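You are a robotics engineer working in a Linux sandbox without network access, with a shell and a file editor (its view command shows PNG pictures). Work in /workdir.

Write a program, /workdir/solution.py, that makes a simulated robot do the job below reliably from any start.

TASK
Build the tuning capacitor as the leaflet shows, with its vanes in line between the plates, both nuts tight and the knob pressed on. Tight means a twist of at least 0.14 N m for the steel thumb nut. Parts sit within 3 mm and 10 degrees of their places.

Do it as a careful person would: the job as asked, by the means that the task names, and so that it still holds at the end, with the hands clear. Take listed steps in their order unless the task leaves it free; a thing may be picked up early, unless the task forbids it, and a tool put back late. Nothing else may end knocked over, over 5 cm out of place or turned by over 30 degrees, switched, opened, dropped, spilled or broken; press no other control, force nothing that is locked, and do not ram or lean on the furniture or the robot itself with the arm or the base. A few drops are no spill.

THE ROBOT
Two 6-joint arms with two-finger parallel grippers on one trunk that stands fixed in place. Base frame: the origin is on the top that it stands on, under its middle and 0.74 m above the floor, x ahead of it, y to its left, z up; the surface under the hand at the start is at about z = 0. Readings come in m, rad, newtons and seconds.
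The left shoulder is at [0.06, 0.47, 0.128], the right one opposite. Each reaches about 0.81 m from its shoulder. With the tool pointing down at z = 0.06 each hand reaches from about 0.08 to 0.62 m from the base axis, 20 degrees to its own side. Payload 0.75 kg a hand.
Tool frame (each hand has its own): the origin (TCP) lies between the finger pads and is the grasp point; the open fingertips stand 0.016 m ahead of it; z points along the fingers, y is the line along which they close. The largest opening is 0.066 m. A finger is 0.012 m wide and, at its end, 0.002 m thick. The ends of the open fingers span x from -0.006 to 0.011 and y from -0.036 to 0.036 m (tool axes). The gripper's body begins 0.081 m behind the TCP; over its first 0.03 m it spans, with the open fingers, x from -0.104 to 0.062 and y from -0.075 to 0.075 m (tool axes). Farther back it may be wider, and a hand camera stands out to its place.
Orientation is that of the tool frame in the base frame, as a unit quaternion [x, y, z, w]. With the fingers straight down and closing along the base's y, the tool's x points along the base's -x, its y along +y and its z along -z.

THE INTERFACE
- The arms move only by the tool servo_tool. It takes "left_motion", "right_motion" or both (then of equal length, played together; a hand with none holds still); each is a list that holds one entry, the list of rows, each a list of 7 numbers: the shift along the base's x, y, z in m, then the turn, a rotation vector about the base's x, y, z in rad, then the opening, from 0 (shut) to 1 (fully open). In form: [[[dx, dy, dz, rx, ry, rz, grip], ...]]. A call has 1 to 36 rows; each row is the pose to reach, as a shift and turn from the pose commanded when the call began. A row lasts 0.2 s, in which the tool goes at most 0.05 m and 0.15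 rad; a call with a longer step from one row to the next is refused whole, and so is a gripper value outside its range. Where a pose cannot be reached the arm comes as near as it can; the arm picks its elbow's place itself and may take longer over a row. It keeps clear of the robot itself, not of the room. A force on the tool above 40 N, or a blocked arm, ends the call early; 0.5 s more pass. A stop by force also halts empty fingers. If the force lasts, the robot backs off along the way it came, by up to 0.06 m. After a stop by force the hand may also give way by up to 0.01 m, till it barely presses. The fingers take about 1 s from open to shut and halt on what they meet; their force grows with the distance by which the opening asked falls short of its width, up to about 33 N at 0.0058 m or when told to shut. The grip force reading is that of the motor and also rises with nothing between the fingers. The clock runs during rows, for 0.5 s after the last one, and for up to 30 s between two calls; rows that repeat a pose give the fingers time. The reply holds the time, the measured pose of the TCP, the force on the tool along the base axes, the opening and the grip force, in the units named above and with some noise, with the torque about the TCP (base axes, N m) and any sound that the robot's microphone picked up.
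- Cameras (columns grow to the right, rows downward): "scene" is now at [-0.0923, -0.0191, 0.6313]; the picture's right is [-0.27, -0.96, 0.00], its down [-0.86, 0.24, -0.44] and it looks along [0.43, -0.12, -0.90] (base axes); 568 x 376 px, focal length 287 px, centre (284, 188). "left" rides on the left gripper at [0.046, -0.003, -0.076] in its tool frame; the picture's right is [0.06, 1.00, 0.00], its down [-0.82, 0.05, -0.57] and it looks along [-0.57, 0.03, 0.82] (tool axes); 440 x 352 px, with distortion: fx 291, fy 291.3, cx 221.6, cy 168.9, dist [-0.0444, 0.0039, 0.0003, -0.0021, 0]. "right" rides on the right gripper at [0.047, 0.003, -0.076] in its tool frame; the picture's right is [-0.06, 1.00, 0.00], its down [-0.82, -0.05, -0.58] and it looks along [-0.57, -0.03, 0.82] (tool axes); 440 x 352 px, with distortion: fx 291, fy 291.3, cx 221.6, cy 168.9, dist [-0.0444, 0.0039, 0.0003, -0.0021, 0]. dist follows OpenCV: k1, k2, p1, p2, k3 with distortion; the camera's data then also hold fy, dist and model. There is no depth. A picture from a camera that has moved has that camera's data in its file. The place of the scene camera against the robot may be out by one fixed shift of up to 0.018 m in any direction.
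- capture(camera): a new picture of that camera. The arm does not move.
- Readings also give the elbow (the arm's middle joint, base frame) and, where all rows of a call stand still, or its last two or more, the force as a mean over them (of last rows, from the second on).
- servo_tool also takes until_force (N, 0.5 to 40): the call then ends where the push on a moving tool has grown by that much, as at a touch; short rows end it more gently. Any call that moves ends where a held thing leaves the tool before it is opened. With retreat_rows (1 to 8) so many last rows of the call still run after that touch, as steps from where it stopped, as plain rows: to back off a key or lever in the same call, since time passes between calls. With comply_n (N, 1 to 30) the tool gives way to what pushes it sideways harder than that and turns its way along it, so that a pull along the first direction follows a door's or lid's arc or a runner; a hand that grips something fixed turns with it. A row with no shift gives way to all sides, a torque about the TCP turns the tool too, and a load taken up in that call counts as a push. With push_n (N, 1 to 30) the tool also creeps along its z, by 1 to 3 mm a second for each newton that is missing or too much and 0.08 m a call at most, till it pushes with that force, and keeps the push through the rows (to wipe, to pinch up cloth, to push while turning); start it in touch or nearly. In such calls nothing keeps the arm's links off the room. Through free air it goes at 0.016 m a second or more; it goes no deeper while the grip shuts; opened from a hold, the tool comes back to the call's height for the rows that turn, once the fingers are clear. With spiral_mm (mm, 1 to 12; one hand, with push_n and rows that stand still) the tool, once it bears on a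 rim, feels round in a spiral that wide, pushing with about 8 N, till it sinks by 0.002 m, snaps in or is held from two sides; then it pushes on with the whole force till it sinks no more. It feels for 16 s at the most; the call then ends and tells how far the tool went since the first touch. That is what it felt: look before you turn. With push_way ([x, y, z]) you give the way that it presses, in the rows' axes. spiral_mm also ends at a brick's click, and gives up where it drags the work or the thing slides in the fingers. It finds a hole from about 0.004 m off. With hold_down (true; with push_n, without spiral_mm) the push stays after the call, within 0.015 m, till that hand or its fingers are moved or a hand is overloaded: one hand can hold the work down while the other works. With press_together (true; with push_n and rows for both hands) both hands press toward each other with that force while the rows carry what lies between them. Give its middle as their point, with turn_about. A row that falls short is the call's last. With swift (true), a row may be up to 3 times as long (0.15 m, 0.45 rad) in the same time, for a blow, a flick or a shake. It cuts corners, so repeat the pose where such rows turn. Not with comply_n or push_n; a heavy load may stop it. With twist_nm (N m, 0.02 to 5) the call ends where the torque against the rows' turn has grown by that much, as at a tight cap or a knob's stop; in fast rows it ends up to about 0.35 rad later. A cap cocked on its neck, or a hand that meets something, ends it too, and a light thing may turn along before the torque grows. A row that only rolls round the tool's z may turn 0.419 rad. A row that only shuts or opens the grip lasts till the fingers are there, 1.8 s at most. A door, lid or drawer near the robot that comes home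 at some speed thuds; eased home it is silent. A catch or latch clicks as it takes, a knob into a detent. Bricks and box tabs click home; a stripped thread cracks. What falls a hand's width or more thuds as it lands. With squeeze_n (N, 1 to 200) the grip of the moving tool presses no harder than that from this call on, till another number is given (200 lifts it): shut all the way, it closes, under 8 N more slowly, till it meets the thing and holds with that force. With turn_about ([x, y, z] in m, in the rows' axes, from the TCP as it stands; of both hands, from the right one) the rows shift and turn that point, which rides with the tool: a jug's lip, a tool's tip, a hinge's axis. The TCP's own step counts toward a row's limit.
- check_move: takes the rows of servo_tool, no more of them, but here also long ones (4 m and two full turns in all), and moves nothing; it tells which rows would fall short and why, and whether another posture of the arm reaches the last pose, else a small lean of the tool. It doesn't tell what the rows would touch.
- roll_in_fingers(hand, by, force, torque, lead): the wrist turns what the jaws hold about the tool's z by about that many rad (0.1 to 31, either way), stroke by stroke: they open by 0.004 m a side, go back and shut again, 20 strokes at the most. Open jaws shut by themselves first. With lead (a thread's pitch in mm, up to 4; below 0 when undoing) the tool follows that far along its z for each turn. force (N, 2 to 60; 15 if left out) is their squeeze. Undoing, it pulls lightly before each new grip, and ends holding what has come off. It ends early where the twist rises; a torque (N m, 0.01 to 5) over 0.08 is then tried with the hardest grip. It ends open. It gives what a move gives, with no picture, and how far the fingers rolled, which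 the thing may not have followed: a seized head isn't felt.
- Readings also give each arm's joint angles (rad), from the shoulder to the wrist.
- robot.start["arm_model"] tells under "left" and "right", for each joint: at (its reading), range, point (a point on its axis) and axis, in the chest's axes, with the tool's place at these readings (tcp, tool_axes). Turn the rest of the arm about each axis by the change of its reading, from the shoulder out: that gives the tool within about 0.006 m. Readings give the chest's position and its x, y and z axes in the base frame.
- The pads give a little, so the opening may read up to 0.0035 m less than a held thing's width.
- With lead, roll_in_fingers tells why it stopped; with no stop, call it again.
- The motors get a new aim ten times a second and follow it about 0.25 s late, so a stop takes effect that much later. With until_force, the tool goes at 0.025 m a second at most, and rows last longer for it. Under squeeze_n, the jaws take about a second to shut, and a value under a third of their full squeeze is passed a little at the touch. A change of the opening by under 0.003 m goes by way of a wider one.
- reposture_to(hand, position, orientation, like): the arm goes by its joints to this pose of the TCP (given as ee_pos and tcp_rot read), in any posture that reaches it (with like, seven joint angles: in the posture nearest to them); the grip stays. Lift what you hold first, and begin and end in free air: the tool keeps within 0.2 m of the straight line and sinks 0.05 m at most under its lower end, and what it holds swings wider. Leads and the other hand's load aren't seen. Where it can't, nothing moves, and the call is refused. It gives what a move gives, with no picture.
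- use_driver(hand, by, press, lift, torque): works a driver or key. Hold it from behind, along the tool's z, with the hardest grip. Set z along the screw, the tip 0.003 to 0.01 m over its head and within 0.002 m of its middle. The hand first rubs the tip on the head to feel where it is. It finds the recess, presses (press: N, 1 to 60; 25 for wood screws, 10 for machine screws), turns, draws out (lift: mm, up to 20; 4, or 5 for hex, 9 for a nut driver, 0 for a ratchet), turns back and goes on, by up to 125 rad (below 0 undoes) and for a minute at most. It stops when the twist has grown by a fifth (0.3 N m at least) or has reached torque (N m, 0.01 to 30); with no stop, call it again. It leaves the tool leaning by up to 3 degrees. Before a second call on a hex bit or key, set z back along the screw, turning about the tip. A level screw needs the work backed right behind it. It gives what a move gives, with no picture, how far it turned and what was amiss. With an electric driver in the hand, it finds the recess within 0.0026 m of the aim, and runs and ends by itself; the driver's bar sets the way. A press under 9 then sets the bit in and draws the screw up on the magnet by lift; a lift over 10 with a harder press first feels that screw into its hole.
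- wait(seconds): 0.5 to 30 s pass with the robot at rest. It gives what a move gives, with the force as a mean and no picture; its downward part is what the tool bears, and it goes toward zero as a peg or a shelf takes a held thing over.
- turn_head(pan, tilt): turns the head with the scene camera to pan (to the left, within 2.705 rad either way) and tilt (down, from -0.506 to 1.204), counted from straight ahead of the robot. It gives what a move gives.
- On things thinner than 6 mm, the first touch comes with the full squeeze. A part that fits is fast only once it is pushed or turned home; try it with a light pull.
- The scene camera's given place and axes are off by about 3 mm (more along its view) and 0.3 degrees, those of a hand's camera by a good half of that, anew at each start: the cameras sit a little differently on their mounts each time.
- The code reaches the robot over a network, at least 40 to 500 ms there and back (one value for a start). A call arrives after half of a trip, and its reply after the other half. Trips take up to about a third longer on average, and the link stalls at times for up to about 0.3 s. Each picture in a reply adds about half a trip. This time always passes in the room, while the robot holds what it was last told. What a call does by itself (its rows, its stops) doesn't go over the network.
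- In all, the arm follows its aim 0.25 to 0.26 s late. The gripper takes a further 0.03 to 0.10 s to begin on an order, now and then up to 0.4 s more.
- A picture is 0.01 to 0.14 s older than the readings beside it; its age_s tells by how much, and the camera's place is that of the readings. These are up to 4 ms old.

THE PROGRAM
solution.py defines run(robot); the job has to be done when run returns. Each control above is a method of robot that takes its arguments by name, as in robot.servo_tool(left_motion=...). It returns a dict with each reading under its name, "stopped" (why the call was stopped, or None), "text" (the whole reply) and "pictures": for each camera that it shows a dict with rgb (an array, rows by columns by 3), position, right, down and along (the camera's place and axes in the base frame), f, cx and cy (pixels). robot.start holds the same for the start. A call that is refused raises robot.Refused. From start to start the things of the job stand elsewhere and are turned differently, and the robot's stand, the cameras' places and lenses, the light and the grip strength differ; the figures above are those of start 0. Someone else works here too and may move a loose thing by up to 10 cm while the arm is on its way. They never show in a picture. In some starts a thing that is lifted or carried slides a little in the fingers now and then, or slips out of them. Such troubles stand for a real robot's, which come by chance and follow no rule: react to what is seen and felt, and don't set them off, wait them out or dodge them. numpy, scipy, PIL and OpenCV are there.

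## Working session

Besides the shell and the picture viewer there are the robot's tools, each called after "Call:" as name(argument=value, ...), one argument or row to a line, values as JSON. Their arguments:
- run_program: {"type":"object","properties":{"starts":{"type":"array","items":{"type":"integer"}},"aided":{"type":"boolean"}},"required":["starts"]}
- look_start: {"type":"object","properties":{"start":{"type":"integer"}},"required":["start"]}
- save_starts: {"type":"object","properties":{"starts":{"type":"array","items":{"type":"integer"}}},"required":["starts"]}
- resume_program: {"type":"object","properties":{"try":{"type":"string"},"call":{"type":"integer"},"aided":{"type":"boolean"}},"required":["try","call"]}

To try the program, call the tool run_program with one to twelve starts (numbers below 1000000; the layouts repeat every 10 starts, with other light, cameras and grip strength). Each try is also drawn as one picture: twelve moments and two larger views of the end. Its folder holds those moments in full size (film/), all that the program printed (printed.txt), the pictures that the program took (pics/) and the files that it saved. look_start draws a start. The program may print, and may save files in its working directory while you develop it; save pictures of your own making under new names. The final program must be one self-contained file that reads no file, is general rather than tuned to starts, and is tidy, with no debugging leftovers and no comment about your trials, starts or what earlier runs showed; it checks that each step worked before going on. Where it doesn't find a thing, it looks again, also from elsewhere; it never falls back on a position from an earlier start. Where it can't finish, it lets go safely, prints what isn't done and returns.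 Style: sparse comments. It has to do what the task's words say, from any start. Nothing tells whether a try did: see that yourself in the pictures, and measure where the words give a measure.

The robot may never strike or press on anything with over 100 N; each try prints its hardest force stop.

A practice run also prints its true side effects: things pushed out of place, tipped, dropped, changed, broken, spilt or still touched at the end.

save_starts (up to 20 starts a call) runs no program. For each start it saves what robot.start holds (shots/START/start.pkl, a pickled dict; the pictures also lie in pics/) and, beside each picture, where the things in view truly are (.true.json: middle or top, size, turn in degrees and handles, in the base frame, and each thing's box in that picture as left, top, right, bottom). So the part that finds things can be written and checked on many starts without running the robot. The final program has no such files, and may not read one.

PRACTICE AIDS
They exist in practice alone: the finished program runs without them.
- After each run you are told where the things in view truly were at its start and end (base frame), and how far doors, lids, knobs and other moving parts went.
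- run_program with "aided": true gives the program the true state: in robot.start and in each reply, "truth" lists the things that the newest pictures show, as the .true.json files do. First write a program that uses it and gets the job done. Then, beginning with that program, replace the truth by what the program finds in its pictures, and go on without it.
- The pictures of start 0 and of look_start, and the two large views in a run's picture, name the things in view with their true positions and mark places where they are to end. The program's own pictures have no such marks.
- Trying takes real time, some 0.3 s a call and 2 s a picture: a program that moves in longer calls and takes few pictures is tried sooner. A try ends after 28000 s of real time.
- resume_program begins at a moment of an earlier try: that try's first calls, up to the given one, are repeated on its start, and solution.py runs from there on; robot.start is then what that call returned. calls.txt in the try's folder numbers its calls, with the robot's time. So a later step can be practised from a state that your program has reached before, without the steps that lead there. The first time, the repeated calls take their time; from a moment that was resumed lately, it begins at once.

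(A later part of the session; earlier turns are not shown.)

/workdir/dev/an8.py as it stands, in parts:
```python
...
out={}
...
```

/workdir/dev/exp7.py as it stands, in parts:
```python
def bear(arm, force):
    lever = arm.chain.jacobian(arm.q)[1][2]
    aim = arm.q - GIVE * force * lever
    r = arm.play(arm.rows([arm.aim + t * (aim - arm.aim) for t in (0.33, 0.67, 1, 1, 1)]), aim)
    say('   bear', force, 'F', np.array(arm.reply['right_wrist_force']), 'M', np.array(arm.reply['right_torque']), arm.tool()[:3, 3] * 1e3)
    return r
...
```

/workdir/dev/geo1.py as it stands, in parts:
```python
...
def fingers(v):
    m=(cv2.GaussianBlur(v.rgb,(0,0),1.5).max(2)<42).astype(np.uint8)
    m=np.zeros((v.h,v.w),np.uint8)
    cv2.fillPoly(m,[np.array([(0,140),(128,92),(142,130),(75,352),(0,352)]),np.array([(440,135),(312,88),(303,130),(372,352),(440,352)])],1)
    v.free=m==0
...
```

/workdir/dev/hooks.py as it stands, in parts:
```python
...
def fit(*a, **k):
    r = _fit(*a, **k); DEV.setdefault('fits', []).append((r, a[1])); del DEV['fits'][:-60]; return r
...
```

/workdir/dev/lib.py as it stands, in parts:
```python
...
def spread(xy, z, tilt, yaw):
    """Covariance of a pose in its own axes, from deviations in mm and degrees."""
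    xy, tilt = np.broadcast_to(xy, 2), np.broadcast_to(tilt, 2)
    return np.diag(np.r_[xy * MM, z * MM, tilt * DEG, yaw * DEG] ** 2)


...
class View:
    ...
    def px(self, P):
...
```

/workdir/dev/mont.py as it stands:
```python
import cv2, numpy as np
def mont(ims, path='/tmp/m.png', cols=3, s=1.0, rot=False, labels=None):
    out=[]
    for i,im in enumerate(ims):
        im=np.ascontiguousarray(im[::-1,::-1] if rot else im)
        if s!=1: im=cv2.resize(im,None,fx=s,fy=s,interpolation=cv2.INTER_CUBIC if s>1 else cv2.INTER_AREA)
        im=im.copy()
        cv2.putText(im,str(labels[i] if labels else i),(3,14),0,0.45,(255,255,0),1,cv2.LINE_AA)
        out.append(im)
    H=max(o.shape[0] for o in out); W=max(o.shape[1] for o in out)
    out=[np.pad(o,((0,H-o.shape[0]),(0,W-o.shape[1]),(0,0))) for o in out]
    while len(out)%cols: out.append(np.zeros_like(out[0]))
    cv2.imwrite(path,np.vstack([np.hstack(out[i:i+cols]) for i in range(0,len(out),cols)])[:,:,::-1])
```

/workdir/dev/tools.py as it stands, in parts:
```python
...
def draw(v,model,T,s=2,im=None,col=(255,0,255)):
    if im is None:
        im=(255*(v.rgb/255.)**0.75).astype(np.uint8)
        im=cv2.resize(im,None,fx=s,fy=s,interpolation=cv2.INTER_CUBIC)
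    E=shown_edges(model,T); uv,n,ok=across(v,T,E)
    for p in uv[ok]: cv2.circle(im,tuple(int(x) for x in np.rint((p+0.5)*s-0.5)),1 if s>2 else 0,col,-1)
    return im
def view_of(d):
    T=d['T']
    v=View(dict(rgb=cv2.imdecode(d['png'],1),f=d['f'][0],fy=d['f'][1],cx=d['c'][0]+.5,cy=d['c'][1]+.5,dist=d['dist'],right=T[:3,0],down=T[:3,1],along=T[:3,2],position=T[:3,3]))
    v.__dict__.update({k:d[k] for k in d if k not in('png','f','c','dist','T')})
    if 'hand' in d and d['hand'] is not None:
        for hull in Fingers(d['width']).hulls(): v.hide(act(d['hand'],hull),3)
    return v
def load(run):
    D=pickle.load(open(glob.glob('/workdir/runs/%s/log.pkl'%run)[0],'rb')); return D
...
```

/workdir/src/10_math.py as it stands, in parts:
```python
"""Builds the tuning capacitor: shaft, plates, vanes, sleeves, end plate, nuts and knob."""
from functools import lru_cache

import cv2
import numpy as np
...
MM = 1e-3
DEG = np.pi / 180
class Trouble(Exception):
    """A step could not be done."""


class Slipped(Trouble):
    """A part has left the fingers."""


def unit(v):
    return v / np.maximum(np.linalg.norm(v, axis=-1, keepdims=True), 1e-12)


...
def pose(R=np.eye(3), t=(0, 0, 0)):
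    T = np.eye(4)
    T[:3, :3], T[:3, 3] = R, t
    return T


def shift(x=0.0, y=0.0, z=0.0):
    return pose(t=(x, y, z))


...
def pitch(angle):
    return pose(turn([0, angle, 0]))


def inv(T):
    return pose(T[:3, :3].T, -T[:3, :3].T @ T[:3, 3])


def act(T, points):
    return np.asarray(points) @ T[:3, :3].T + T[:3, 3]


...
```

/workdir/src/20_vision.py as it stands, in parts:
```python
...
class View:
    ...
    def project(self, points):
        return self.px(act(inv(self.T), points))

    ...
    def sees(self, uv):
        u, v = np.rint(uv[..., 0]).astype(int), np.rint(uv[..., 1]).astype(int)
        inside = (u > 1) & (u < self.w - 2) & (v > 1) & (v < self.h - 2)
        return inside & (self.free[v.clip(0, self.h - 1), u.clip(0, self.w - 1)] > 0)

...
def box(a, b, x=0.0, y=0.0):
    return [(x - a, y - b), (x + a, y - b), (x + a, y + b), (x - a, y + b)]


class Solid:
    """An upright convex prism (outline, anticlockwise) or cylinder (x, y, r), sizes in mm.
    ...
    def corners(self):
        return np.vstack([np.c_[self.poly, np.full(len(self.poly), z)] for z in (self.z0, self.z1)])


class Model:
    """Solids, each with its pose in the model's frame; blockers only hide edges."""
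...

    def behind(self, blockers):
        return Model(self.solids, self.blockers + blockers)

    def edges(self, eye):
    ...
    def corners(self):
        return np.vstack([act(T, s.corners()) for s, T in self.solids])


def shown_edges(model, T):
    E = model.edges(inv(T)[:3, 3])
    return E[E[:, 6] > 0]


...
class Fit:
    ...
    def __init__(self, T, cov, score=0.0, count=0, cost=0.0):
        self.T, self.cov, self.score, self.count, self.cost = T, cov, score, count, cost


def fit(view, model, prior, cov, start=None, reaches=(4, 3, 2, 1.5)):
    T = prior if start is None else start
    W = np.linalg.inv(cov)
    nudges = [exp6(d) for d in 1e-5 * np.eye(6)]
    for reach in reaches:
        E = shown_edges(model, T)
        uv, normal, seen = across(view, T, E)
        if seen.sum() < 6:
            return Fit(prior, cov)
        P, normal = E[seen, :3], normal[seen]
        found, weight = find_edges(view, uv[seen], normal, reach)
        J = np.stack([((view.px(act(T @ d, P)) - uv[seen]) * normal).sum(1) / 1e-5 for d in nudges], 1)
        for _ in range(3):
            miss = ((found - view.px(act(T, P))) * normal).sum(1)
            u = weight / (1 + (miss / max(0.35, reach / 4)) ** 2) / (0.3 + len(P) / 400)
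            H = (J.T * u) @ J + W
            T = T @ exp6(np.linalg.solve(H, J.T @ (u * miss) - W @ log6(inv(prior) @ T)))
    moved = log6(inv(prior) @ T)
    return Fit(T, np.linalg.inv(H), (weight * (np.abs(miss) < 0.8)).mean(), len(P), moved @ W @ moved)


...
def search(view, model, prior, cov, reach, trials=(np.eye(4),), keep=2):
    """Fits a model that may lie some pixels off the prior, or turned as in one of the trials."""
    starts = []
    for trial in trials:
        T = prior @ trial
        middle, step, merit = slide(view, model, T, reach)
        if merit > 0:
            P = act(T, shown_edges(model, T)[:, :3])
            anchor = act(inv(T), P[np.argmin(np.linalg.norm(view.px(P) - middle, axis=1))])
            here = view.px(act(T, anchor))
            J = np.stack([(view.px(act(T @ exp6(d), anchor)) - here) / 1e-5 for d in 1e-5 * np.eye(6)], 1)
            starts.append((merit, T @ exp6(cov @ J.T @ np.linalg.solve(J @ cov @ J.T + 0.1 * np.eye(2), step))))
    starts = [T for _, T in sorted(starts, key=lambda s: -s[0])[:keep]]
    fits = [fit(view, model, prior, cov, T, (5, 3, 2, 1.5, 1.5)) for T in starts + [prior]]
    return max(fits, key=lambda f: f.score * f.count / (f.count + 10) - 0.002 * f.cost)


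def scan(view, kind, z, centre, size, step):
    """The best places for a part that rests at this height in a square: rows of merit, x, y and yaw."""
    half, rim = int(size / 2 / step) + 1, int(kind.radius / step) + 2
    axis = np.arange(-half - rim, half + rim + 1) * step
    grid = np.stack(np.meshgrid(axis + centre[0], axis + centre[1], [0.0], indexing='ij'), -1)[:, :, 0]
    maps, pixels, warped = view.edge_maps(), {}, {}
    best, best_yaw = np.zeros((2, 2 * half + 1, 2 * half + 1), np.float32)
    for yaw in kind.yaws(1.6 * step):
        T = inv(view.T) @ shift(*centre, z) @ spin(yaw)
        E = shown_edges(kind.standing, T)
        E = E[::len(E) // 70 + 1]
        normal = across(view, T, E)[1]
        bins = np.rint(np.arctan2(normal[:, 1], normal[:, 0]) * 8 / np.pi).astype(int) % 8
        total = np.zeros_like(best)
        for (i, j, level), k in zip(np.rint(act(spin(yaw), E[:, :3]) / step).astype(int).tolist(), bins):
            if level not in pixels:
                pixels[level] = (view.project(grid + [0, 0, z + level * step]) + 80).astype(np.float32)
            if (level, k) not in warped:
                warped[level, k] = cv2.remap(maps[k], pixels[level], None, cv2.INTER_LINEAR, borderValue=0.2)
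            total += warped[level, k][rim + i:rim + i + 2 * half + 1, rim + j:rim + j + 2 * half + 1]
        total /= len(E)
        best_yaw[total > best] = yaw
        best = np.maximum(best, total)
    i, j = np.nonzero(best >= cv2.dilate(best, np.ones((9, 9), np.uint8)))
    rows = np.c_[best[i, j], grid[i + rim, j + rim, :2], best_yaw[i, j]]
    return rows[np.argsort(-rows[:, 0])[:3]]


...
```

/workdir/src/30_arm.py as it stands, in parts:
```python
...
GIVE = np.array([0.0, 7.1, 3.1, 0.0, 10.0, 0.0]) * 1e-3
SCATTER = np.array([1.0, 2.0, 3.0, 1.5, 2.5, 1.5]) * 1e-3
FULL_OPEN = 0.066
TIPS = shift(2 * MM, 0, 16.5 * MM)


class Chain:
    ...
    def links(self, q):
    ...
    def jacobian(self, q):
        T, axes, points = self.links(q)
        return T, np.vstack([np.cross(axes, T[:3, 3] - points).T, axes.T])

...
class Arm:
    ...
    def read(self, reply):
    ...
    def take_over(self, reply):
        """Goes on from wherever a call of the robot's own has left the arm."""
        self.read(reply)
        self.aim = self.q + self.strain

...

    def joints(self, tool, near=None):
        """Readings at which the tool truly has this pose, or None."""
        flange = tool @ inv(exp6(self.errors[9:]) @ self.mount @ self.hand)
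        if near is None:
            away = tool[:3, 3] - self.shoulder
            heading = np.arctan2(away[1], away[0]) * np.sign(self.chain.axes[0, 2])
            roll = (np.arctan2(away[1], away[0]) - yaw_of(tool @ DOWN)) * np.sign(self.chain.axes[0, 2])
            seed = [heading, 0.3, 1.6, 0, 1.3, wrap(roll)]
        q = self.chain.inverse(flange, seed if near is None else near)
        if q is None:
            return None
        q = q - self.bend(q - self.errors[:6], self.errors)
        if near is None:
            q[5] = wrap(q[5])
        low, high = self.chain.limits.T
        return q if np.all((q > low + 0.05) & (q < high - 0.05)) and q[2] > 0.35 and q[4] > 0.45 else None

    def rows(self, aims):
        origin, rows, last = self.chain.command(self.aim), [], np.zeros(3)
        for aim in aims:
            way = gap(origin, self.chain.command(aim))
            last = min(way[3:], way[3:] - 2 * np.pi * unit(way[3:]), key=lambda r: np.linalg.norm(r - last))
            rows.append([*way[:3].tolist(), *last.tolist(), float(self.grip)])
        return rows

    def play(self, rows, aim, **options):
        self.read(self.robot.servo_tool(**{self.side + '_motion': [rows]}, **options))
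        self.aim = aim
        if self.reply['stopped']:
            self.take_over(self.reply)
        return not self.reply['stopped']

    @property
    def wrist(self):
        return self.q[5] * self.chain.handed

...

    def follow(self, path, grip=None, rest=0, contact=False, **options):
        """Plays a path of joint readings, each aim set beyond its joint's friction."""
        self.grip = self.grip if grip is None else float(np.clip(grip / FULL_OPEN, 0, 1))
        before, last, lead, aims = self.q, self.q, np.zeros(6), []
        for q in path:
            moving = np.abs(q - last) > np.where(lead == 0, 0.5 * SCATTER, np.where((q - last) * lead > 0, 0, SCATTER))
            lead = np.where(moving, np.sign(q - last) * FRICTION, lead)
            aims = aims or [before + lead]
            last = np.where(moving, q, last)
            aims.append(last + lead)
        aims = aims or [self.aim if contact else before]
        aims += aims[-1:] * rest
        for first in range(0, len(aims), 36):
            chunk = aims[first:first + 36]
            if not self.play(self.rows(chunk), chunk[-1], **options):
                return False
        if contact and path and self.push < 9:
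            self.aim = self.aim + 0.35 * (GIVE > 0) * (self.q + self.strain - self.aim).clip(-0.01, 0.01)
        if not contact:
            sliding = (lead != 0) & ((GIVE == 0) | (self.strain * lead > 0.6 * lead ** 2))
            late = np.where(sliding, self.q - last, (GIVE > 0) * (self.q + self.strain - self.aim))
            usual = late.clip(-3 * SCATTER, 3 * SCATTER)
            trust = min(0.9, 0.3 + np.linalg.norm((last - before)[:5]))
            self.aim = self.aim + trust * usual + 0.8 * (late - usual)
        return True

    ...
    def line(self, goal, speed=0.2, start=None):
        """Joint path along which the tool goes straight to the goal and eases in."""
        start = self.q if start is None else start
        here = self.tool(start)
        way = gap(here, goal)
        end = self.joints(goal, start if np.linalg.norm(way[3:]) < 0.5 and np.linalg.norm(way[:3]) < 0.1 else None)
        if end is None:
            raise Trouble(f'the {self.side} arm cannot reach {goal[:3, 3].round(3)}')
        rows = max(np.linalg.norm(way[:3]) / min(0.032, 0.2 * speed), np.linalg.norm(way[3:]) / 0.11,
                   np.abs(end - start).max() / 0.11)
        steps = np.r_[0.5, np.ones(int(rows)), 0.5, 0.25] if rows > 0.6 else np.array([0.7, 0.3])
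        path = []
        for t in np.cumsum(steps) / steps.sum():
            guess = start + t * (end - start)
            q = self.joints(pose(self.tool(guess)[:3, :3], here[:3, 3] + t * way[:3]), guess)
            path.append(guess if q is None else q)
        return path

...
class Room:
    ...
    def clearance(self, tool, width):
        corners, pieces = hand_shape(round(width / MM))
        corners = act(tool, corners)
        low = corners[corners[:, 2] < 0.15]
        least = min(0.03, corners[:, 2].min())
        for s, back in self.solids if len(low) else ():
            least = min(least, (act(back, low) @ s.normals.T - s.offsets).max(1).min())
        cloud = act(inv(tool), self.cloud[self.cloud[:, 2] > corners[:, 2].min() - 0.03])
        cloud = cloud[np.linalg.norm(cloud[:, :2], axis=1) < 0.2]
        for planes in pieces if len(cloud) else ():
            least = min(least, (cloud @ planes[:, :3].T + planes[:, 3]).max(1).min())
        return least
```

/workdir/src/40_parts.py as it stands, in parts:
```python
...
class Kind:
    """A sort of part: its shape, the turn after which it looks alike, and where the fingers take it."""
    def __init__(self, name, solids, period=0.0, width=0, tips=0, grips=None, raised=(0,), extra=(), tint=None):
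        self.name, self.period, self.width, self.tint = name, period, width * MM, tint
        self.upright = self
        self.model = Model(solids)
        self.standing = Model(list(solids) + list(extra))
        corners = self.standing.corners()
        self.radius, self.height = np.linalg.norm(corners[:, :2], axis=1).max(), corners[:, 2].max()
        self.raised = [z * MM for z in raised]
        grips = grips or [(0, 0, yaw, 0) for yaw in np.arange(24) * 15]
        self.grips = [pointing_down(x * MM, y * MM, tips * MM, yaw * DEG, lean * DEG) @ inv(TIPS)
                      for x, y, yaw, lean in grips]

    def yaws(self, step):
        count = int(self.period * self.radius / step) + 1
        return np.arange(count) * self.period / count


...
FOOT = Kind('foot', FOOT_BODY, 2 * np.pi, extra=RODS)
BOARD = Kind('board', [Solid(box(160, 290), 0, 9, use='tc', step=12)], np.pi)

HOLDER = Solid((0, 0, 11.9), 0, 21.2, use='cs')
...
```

View /tmp/m.png

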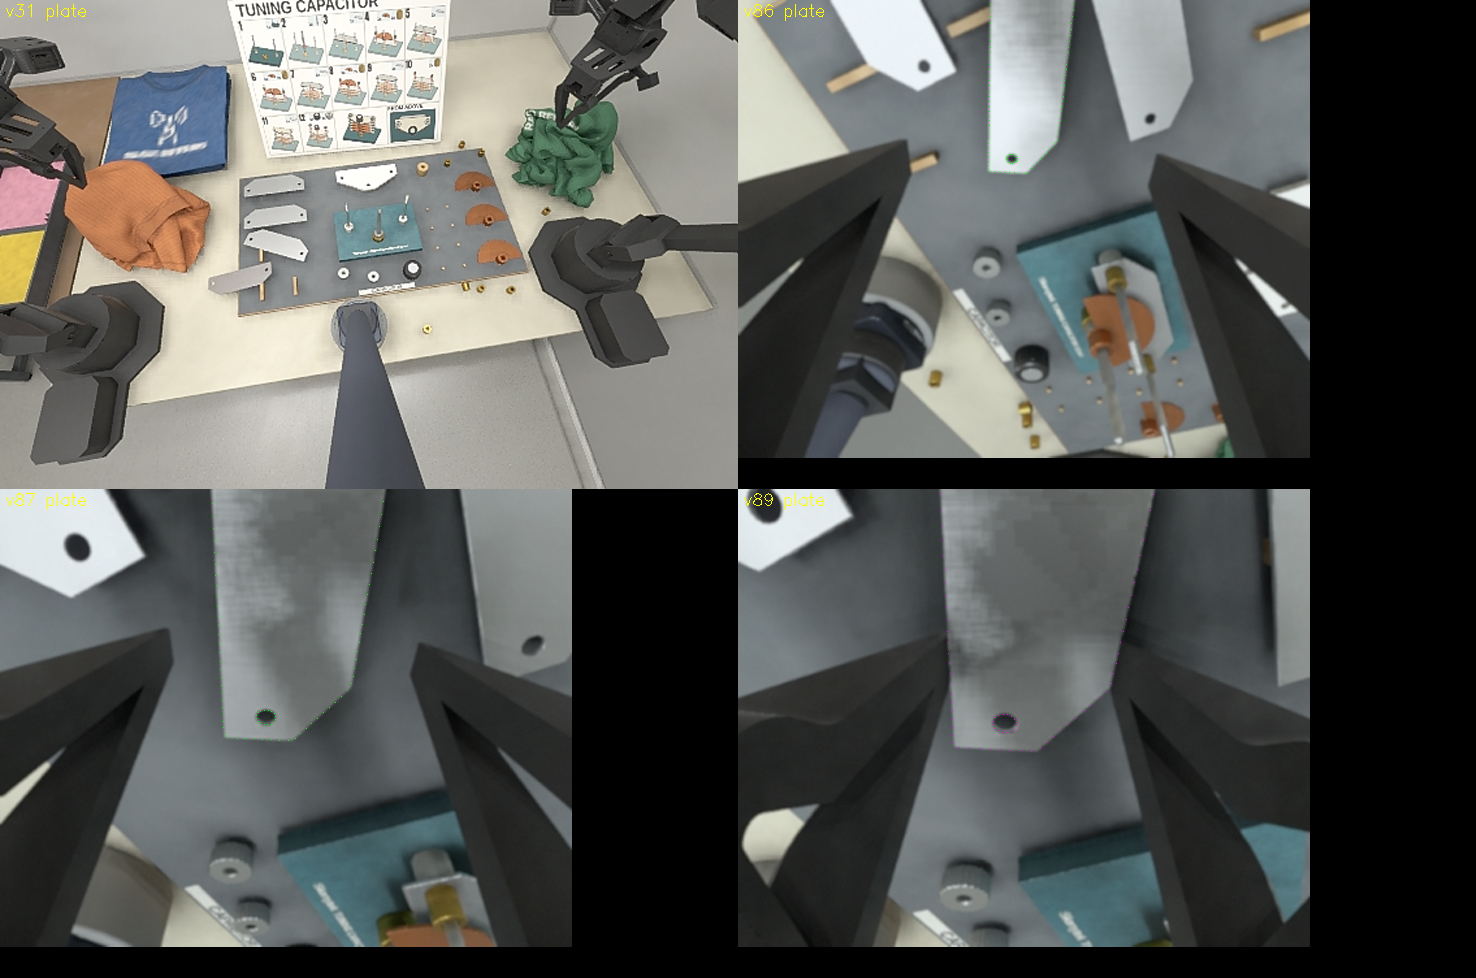

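```bash
cd /workdir; cp -r src /tmp/src_011; python3 - <<'E'
import re
def sub(path, old, new):
    s=open(path).read(); assert s.count(old)==1,(path,old,s.count(old)); open(path,'w').write(s.replace(old,new))
sub('src/10_math.py','from functools import lru_cache\n','from functools import lru_cache\nfrom itertools import islice\n')
sub('src/10_math.py','''    """A step could not be done."""


class Slipped(Trouble):
    """A part has left the fingers."""
''','''    """A step went wrong and may be tried again."""


class Stuck(Exception):
    """The job cannot go on."""
''')
V='src/20_vision.py'
sub(V,'''def scan(view, kind, z, centre, size, step):
    """The best places for a part that rests at this height in a square: rows of merit, x, y and yaw."""
    half, rim = int(size / 2 / step) + 1, int(kind.radius / step) + 2
''','''def scan(view, model, yaws, z, centre, size, step):
    """The best places for a model that rests at this height in a square: rows of merit, x, y and yaw."""
    half, rim = int(size / 2 / step) + 1, int(np.linalg.norm(model.corners()[:, :2], axis=1).max() / step) + 2
''')
sub(V,'for yaw in kind.yaws(1.6 * step):','for yaw in yaws:')
sub(V,'E = shown_edges(kind.standing, T)','E = shown_edges(model, T)')
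sub(V,'''        self.T, self.cov, self.score, self.count, self.cost = T, cov, score, count, cost
''','''        self.T, self.cov, self.score, self.count, self.cost = T, cov, score, count, cost
        self.merit = score * count / (count + 10) - 0.002 * cost
''')
sub(V,'key=lambda f: f.score * f.count / (f.count + 10) - 0.002 * f.cost)','key=lambda found: found.merit)')
sub(V,'''    def behind(self, blockers):
        return Model(self.solids, self.blockers + blockers)
''','''    def behind(self, blockers, T=np.eye(4)):
        """The model with further blockers, given in a frame in which it has this pose."""
        return Model(self.solids, self.blockers + [(s, inv(T) @ own) for s, own in blockers])
''')
A='src/30_arm.py'
sub(A,'FULL_OPEN = 0.066\n','FULL_OPEN = 0.066\nELBOW_ROOM = 0.112\n')
sub(A,'''    def joints(self, tool, near=None):
        """Readings''','''    def solve(self, tool, near=None):
        """Readings''')
sub(A,'''q[4] > 0.45 else None
''','''q[4] > 0.45 else None

    def swing(self, q):
        """How far the elbow stands out sideways beyond the room that the robot is sure to have."""
        return abs(self.chain.links(q)[2][2, 1]) - abs(self.shoulder[1]) - ELBOW_ROOM

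    def joints(self, tool):
        q = self.solve(tool)
        return None if q is None or self.swing(q) > 0 else q

    def passing(self, tool, near=None):
        """Readings for this pose, or for one farther from the shoulder where the elbow would swing out."""
        q, outward = self.solve(tool, near), unit((tool[:3, 3] - self.shoulder) * [1, 1, 0])
        for _ in range(8):
            if q is None or self.swing(q) < 0.5 * MM:
                break
            tool = shift(*outward * self.swing(q)) @ tool
            q = self.solve(tool, q)
        return q
''')
sub(A,'end = self.joints(goal, start if','end = self.passing(goal, start if')
sub(A,'q = self.joints(pose(self.tool(guess)','q = self.passing(pose(self.tool(guess)')
sub(A,'''    def follow(self, path,''','''    def bear(self, force):
        """Presses down with about this force, and with none sideways."""
        aim = self.q - GIVE * force * self.chain.jacobian(self.q)[1][2]
        return self.play(self.rows([self.aim + t * (aim - self.aim) for t in (0.33, 0.67, 1, 1, 1)]), aim)

    def follow(self, path,''')
sub(A,'''        if contact and path and self.push < 9:''','''        if not contact and np.abs(self.q - last).max() > 0.08:
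            self.take_over(self.reply)
            return False
        if contact and path and self.push < 9:''')
sub(A,'''        low = corners[corners[:, 2] < 0.15]
        least = min(0.03, corners[:, 2].min())
        for s, back in self.solids if len(low) else ():
            least = min(least, (act(back, low) @ s.normals.T - s.offsets).max(1).min())
''','''        least = min(0.03, corners[:, 2].min())
        for s, back in self.solids:
            least = min(least, (act(back, corners) @ s.normals.T - s.offsets).max(1).min())
''')
P='src/40_parts.py'
sub(P,'''        self.raised = [z''','''        self.middle = self.model.corners().mean(0)
        self.flat = self.radius > 2 * self.height
        self.raised = [z''')
sub(P,'''use='tc', step=12)], np.pi)
''','''use='tcb', step=12)], np.pi)
LEAFLET = Kind('leaflet', [(Solid(box(147, 210, 147), -12, 0, use='tc', step=10), shift(z=6 * MM) @ pitch(-60.2 * DEG))])
MAST = Model([Solid((0, 0, 46), 0, 30, step=5), Solid((0, 0, 36), 30, 75, step=5), Solid((0, 0, 22), 75, 350, step=5)])
''')
E
cat > /tmp/a.py <<'E'
exec(open('/workdir/dev/tools.py').read())
ims=[]
for run,ids in (('011_start4',[86,23]),('011_start8',None),('011_start3',None)):
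    D=load(run)
    if ids is None:
        c=[]
        for d in D['views']:
            if d['side']=='scene': continue
            v=view_of(d); p=v.project(np.array([[0,0,0.],[0,0,.07]]))
            if v.sees(p).all() and np.linalg.norm(v.T[:3,3])<.33: c.append(d['id'])
        ids=[c[0],c[-1]]
    for i in ids:
        v=view_of(D['views'][i]); ims.append(draw(v,MAST,inv(v.T),1.1 ,col=(255,0,255)))
cv2.imwrite('/tmp/m.png',np.vstack([np.hstack(ims[k:k+3]) for k in (0,3)])[...,::-1])
E
python3 /tmp/a.py
```

```text
Traceback (most recent call last):
  File "/tmp/a.py", line 11, in <module>
    ids=[c[0],c[-1]]
         ~^^^
IndexError: list index out of range
```

View /tmp/m.png

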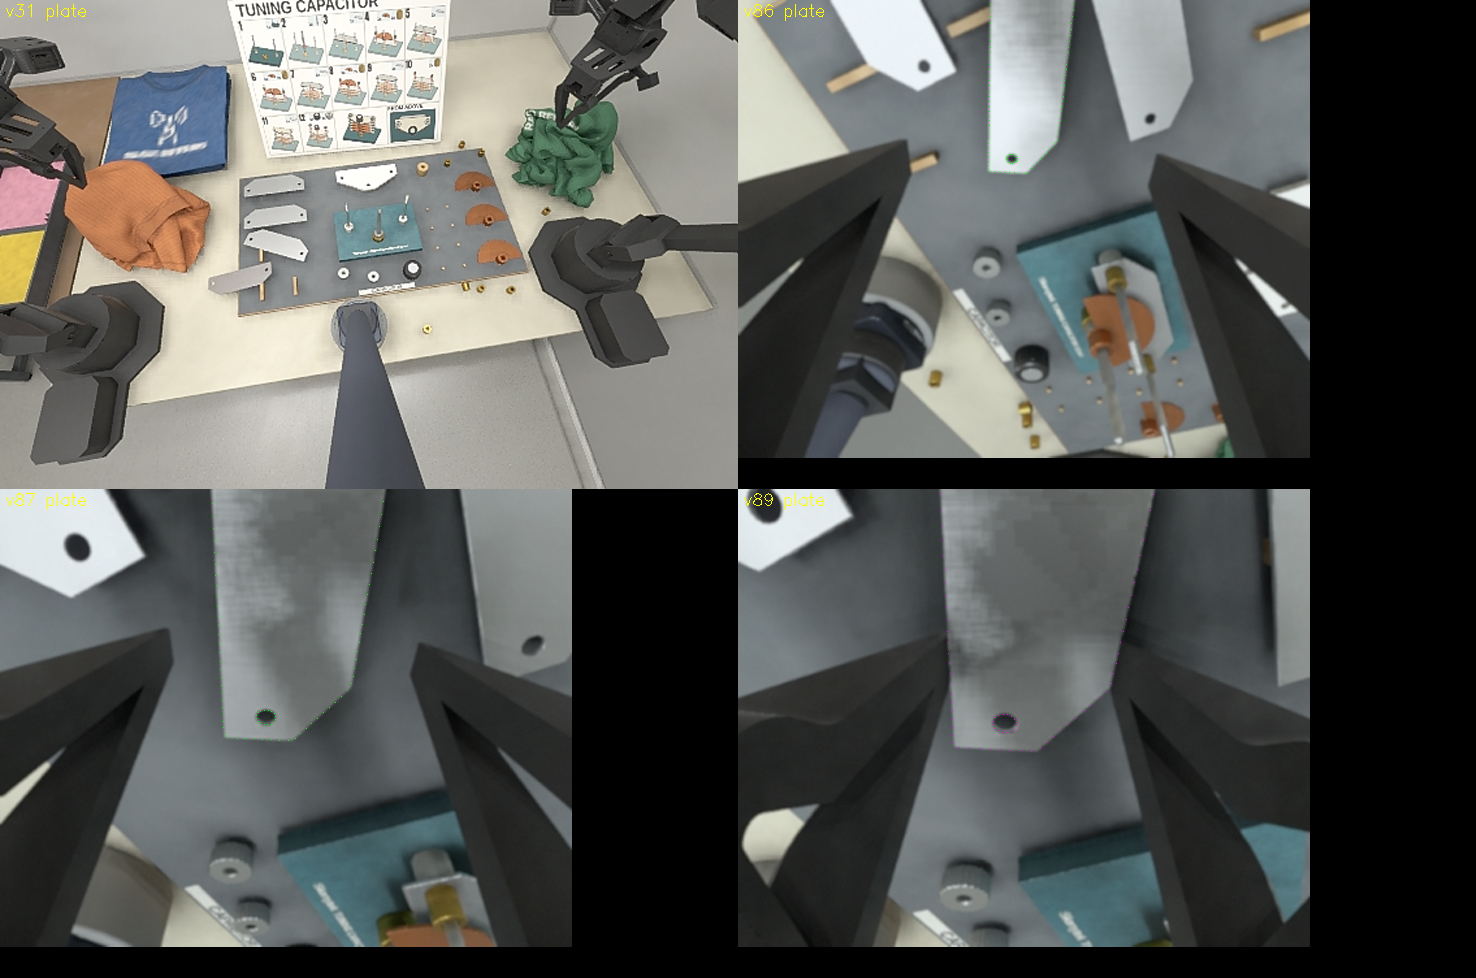

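```bash
cd /workdir; cat > /tmp/a.py <<'E'
exec(open('/workdir/dev/tools.py').read())
ims=[]
for n in range(10):
    D=load('011_start%d'%n); c=[]
    for d in D['views']:
        if d['side']=='scene': continue
        v=view_of(d); P=act(inv(v.T),np.array([[0,0,0.],[0,0,.07]])); p=v.px(P)
        if v.sees(p).all() and P[:,2].min()>.05: c.append((P[0,2],d['id']))
    if c and len(ims)<6:
        v=view_of(D['views'][min(c)[1]]); ims.append(draw(v,MAST,inv(v.T),1.1 ,col=(255,0,255)))
cv2.imwrite('/tmp/m.png',np.vstack([np.hstack(ims[k:k+3]) for k in (0,3)])[...,::-1])
E
python3 /tmp/a.py
```

```text
(no output)
```

View /tmp/m.png

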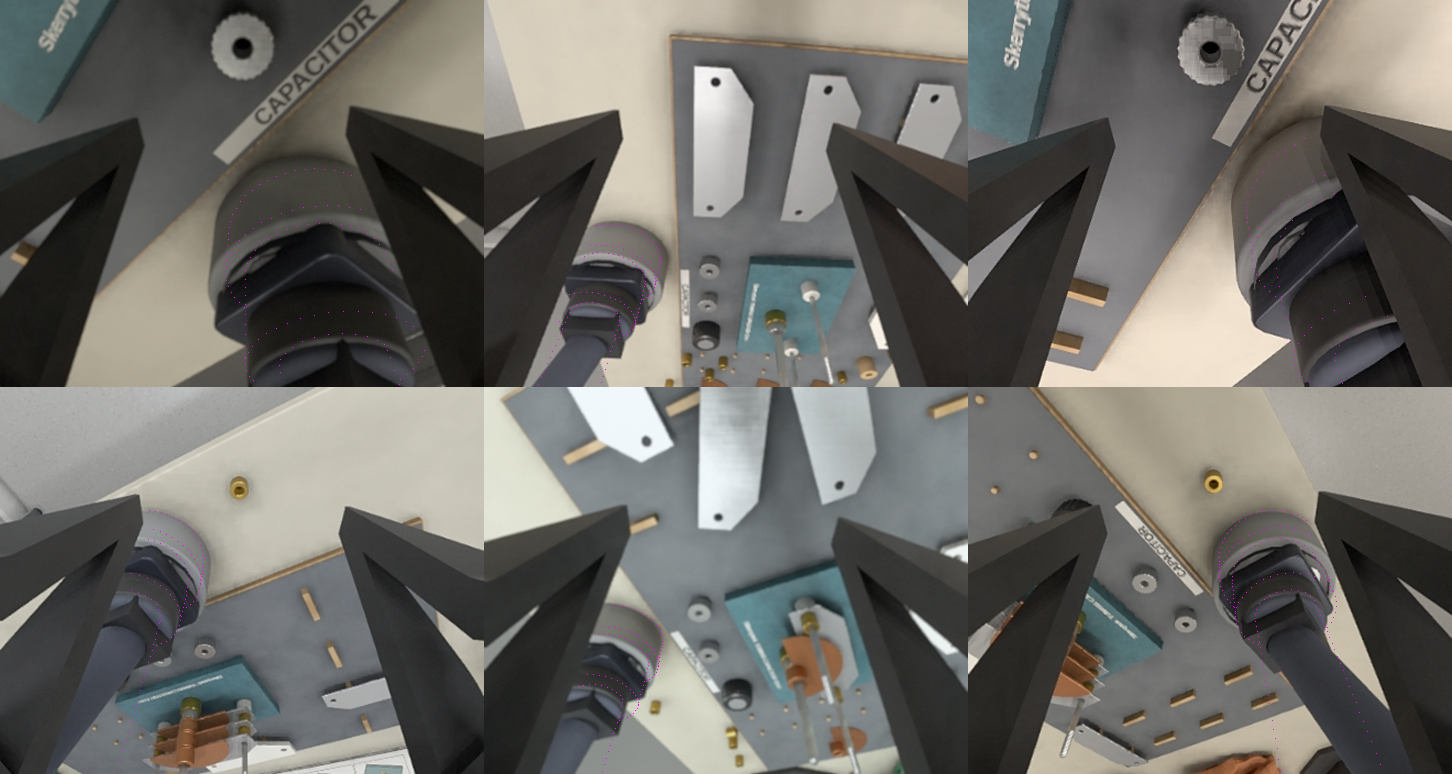

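```bash
cd /workdir; cat > /tmp/a.py <<'E'
exec(open('/workdir/dev/tools.py').read())
V=[]
for n in range(10):
    D=load('011_start%d'%n); c=[]
    for d in D['views']:
        if d['side']=='scene': continue
        v=view_of(d); P=act(inv(v.T),np.array([[0,0,0.1],[-.01,0,.15]])); p=v.px(P)
        if v.sees(p).all() and P[:,2].min()>.05: c.append((P[0,2],d['id']))
    if c: V.append(view_of(D['views'][min(c)[1]]))
print(len(V))
R=[]
for r in (17,19,21,23):
  for lean in range(0,24,3):
    for x in (-10,-5,0,5,10):
        M=Model([(Solid((0,0,r),25,70,use='s',step=3),shift(x*MM,0,.1)@pitch(-lean*DEG))])
        R.append((np.mean([fit(v,M,inv(v.T),spread(.5,.5,.1,.1),reaches=(3,2)).score for v in V]),r,lean,x))
print(sorted(R)[-6:])
E
python3 /tmp/a.py
```

```text
4
[(np.float32(0.4585601), 17, 18, 0), (np.float32(0.47670662), 19, 18, 0), (np.float32(0.4816323), 19, 18, 5), (np.float32(0.48594856), 21, 18, 10), (np.float32(0.49883673), 17, 18, 5), (np.float32(0.55713505), 21, 18, -5)]
```

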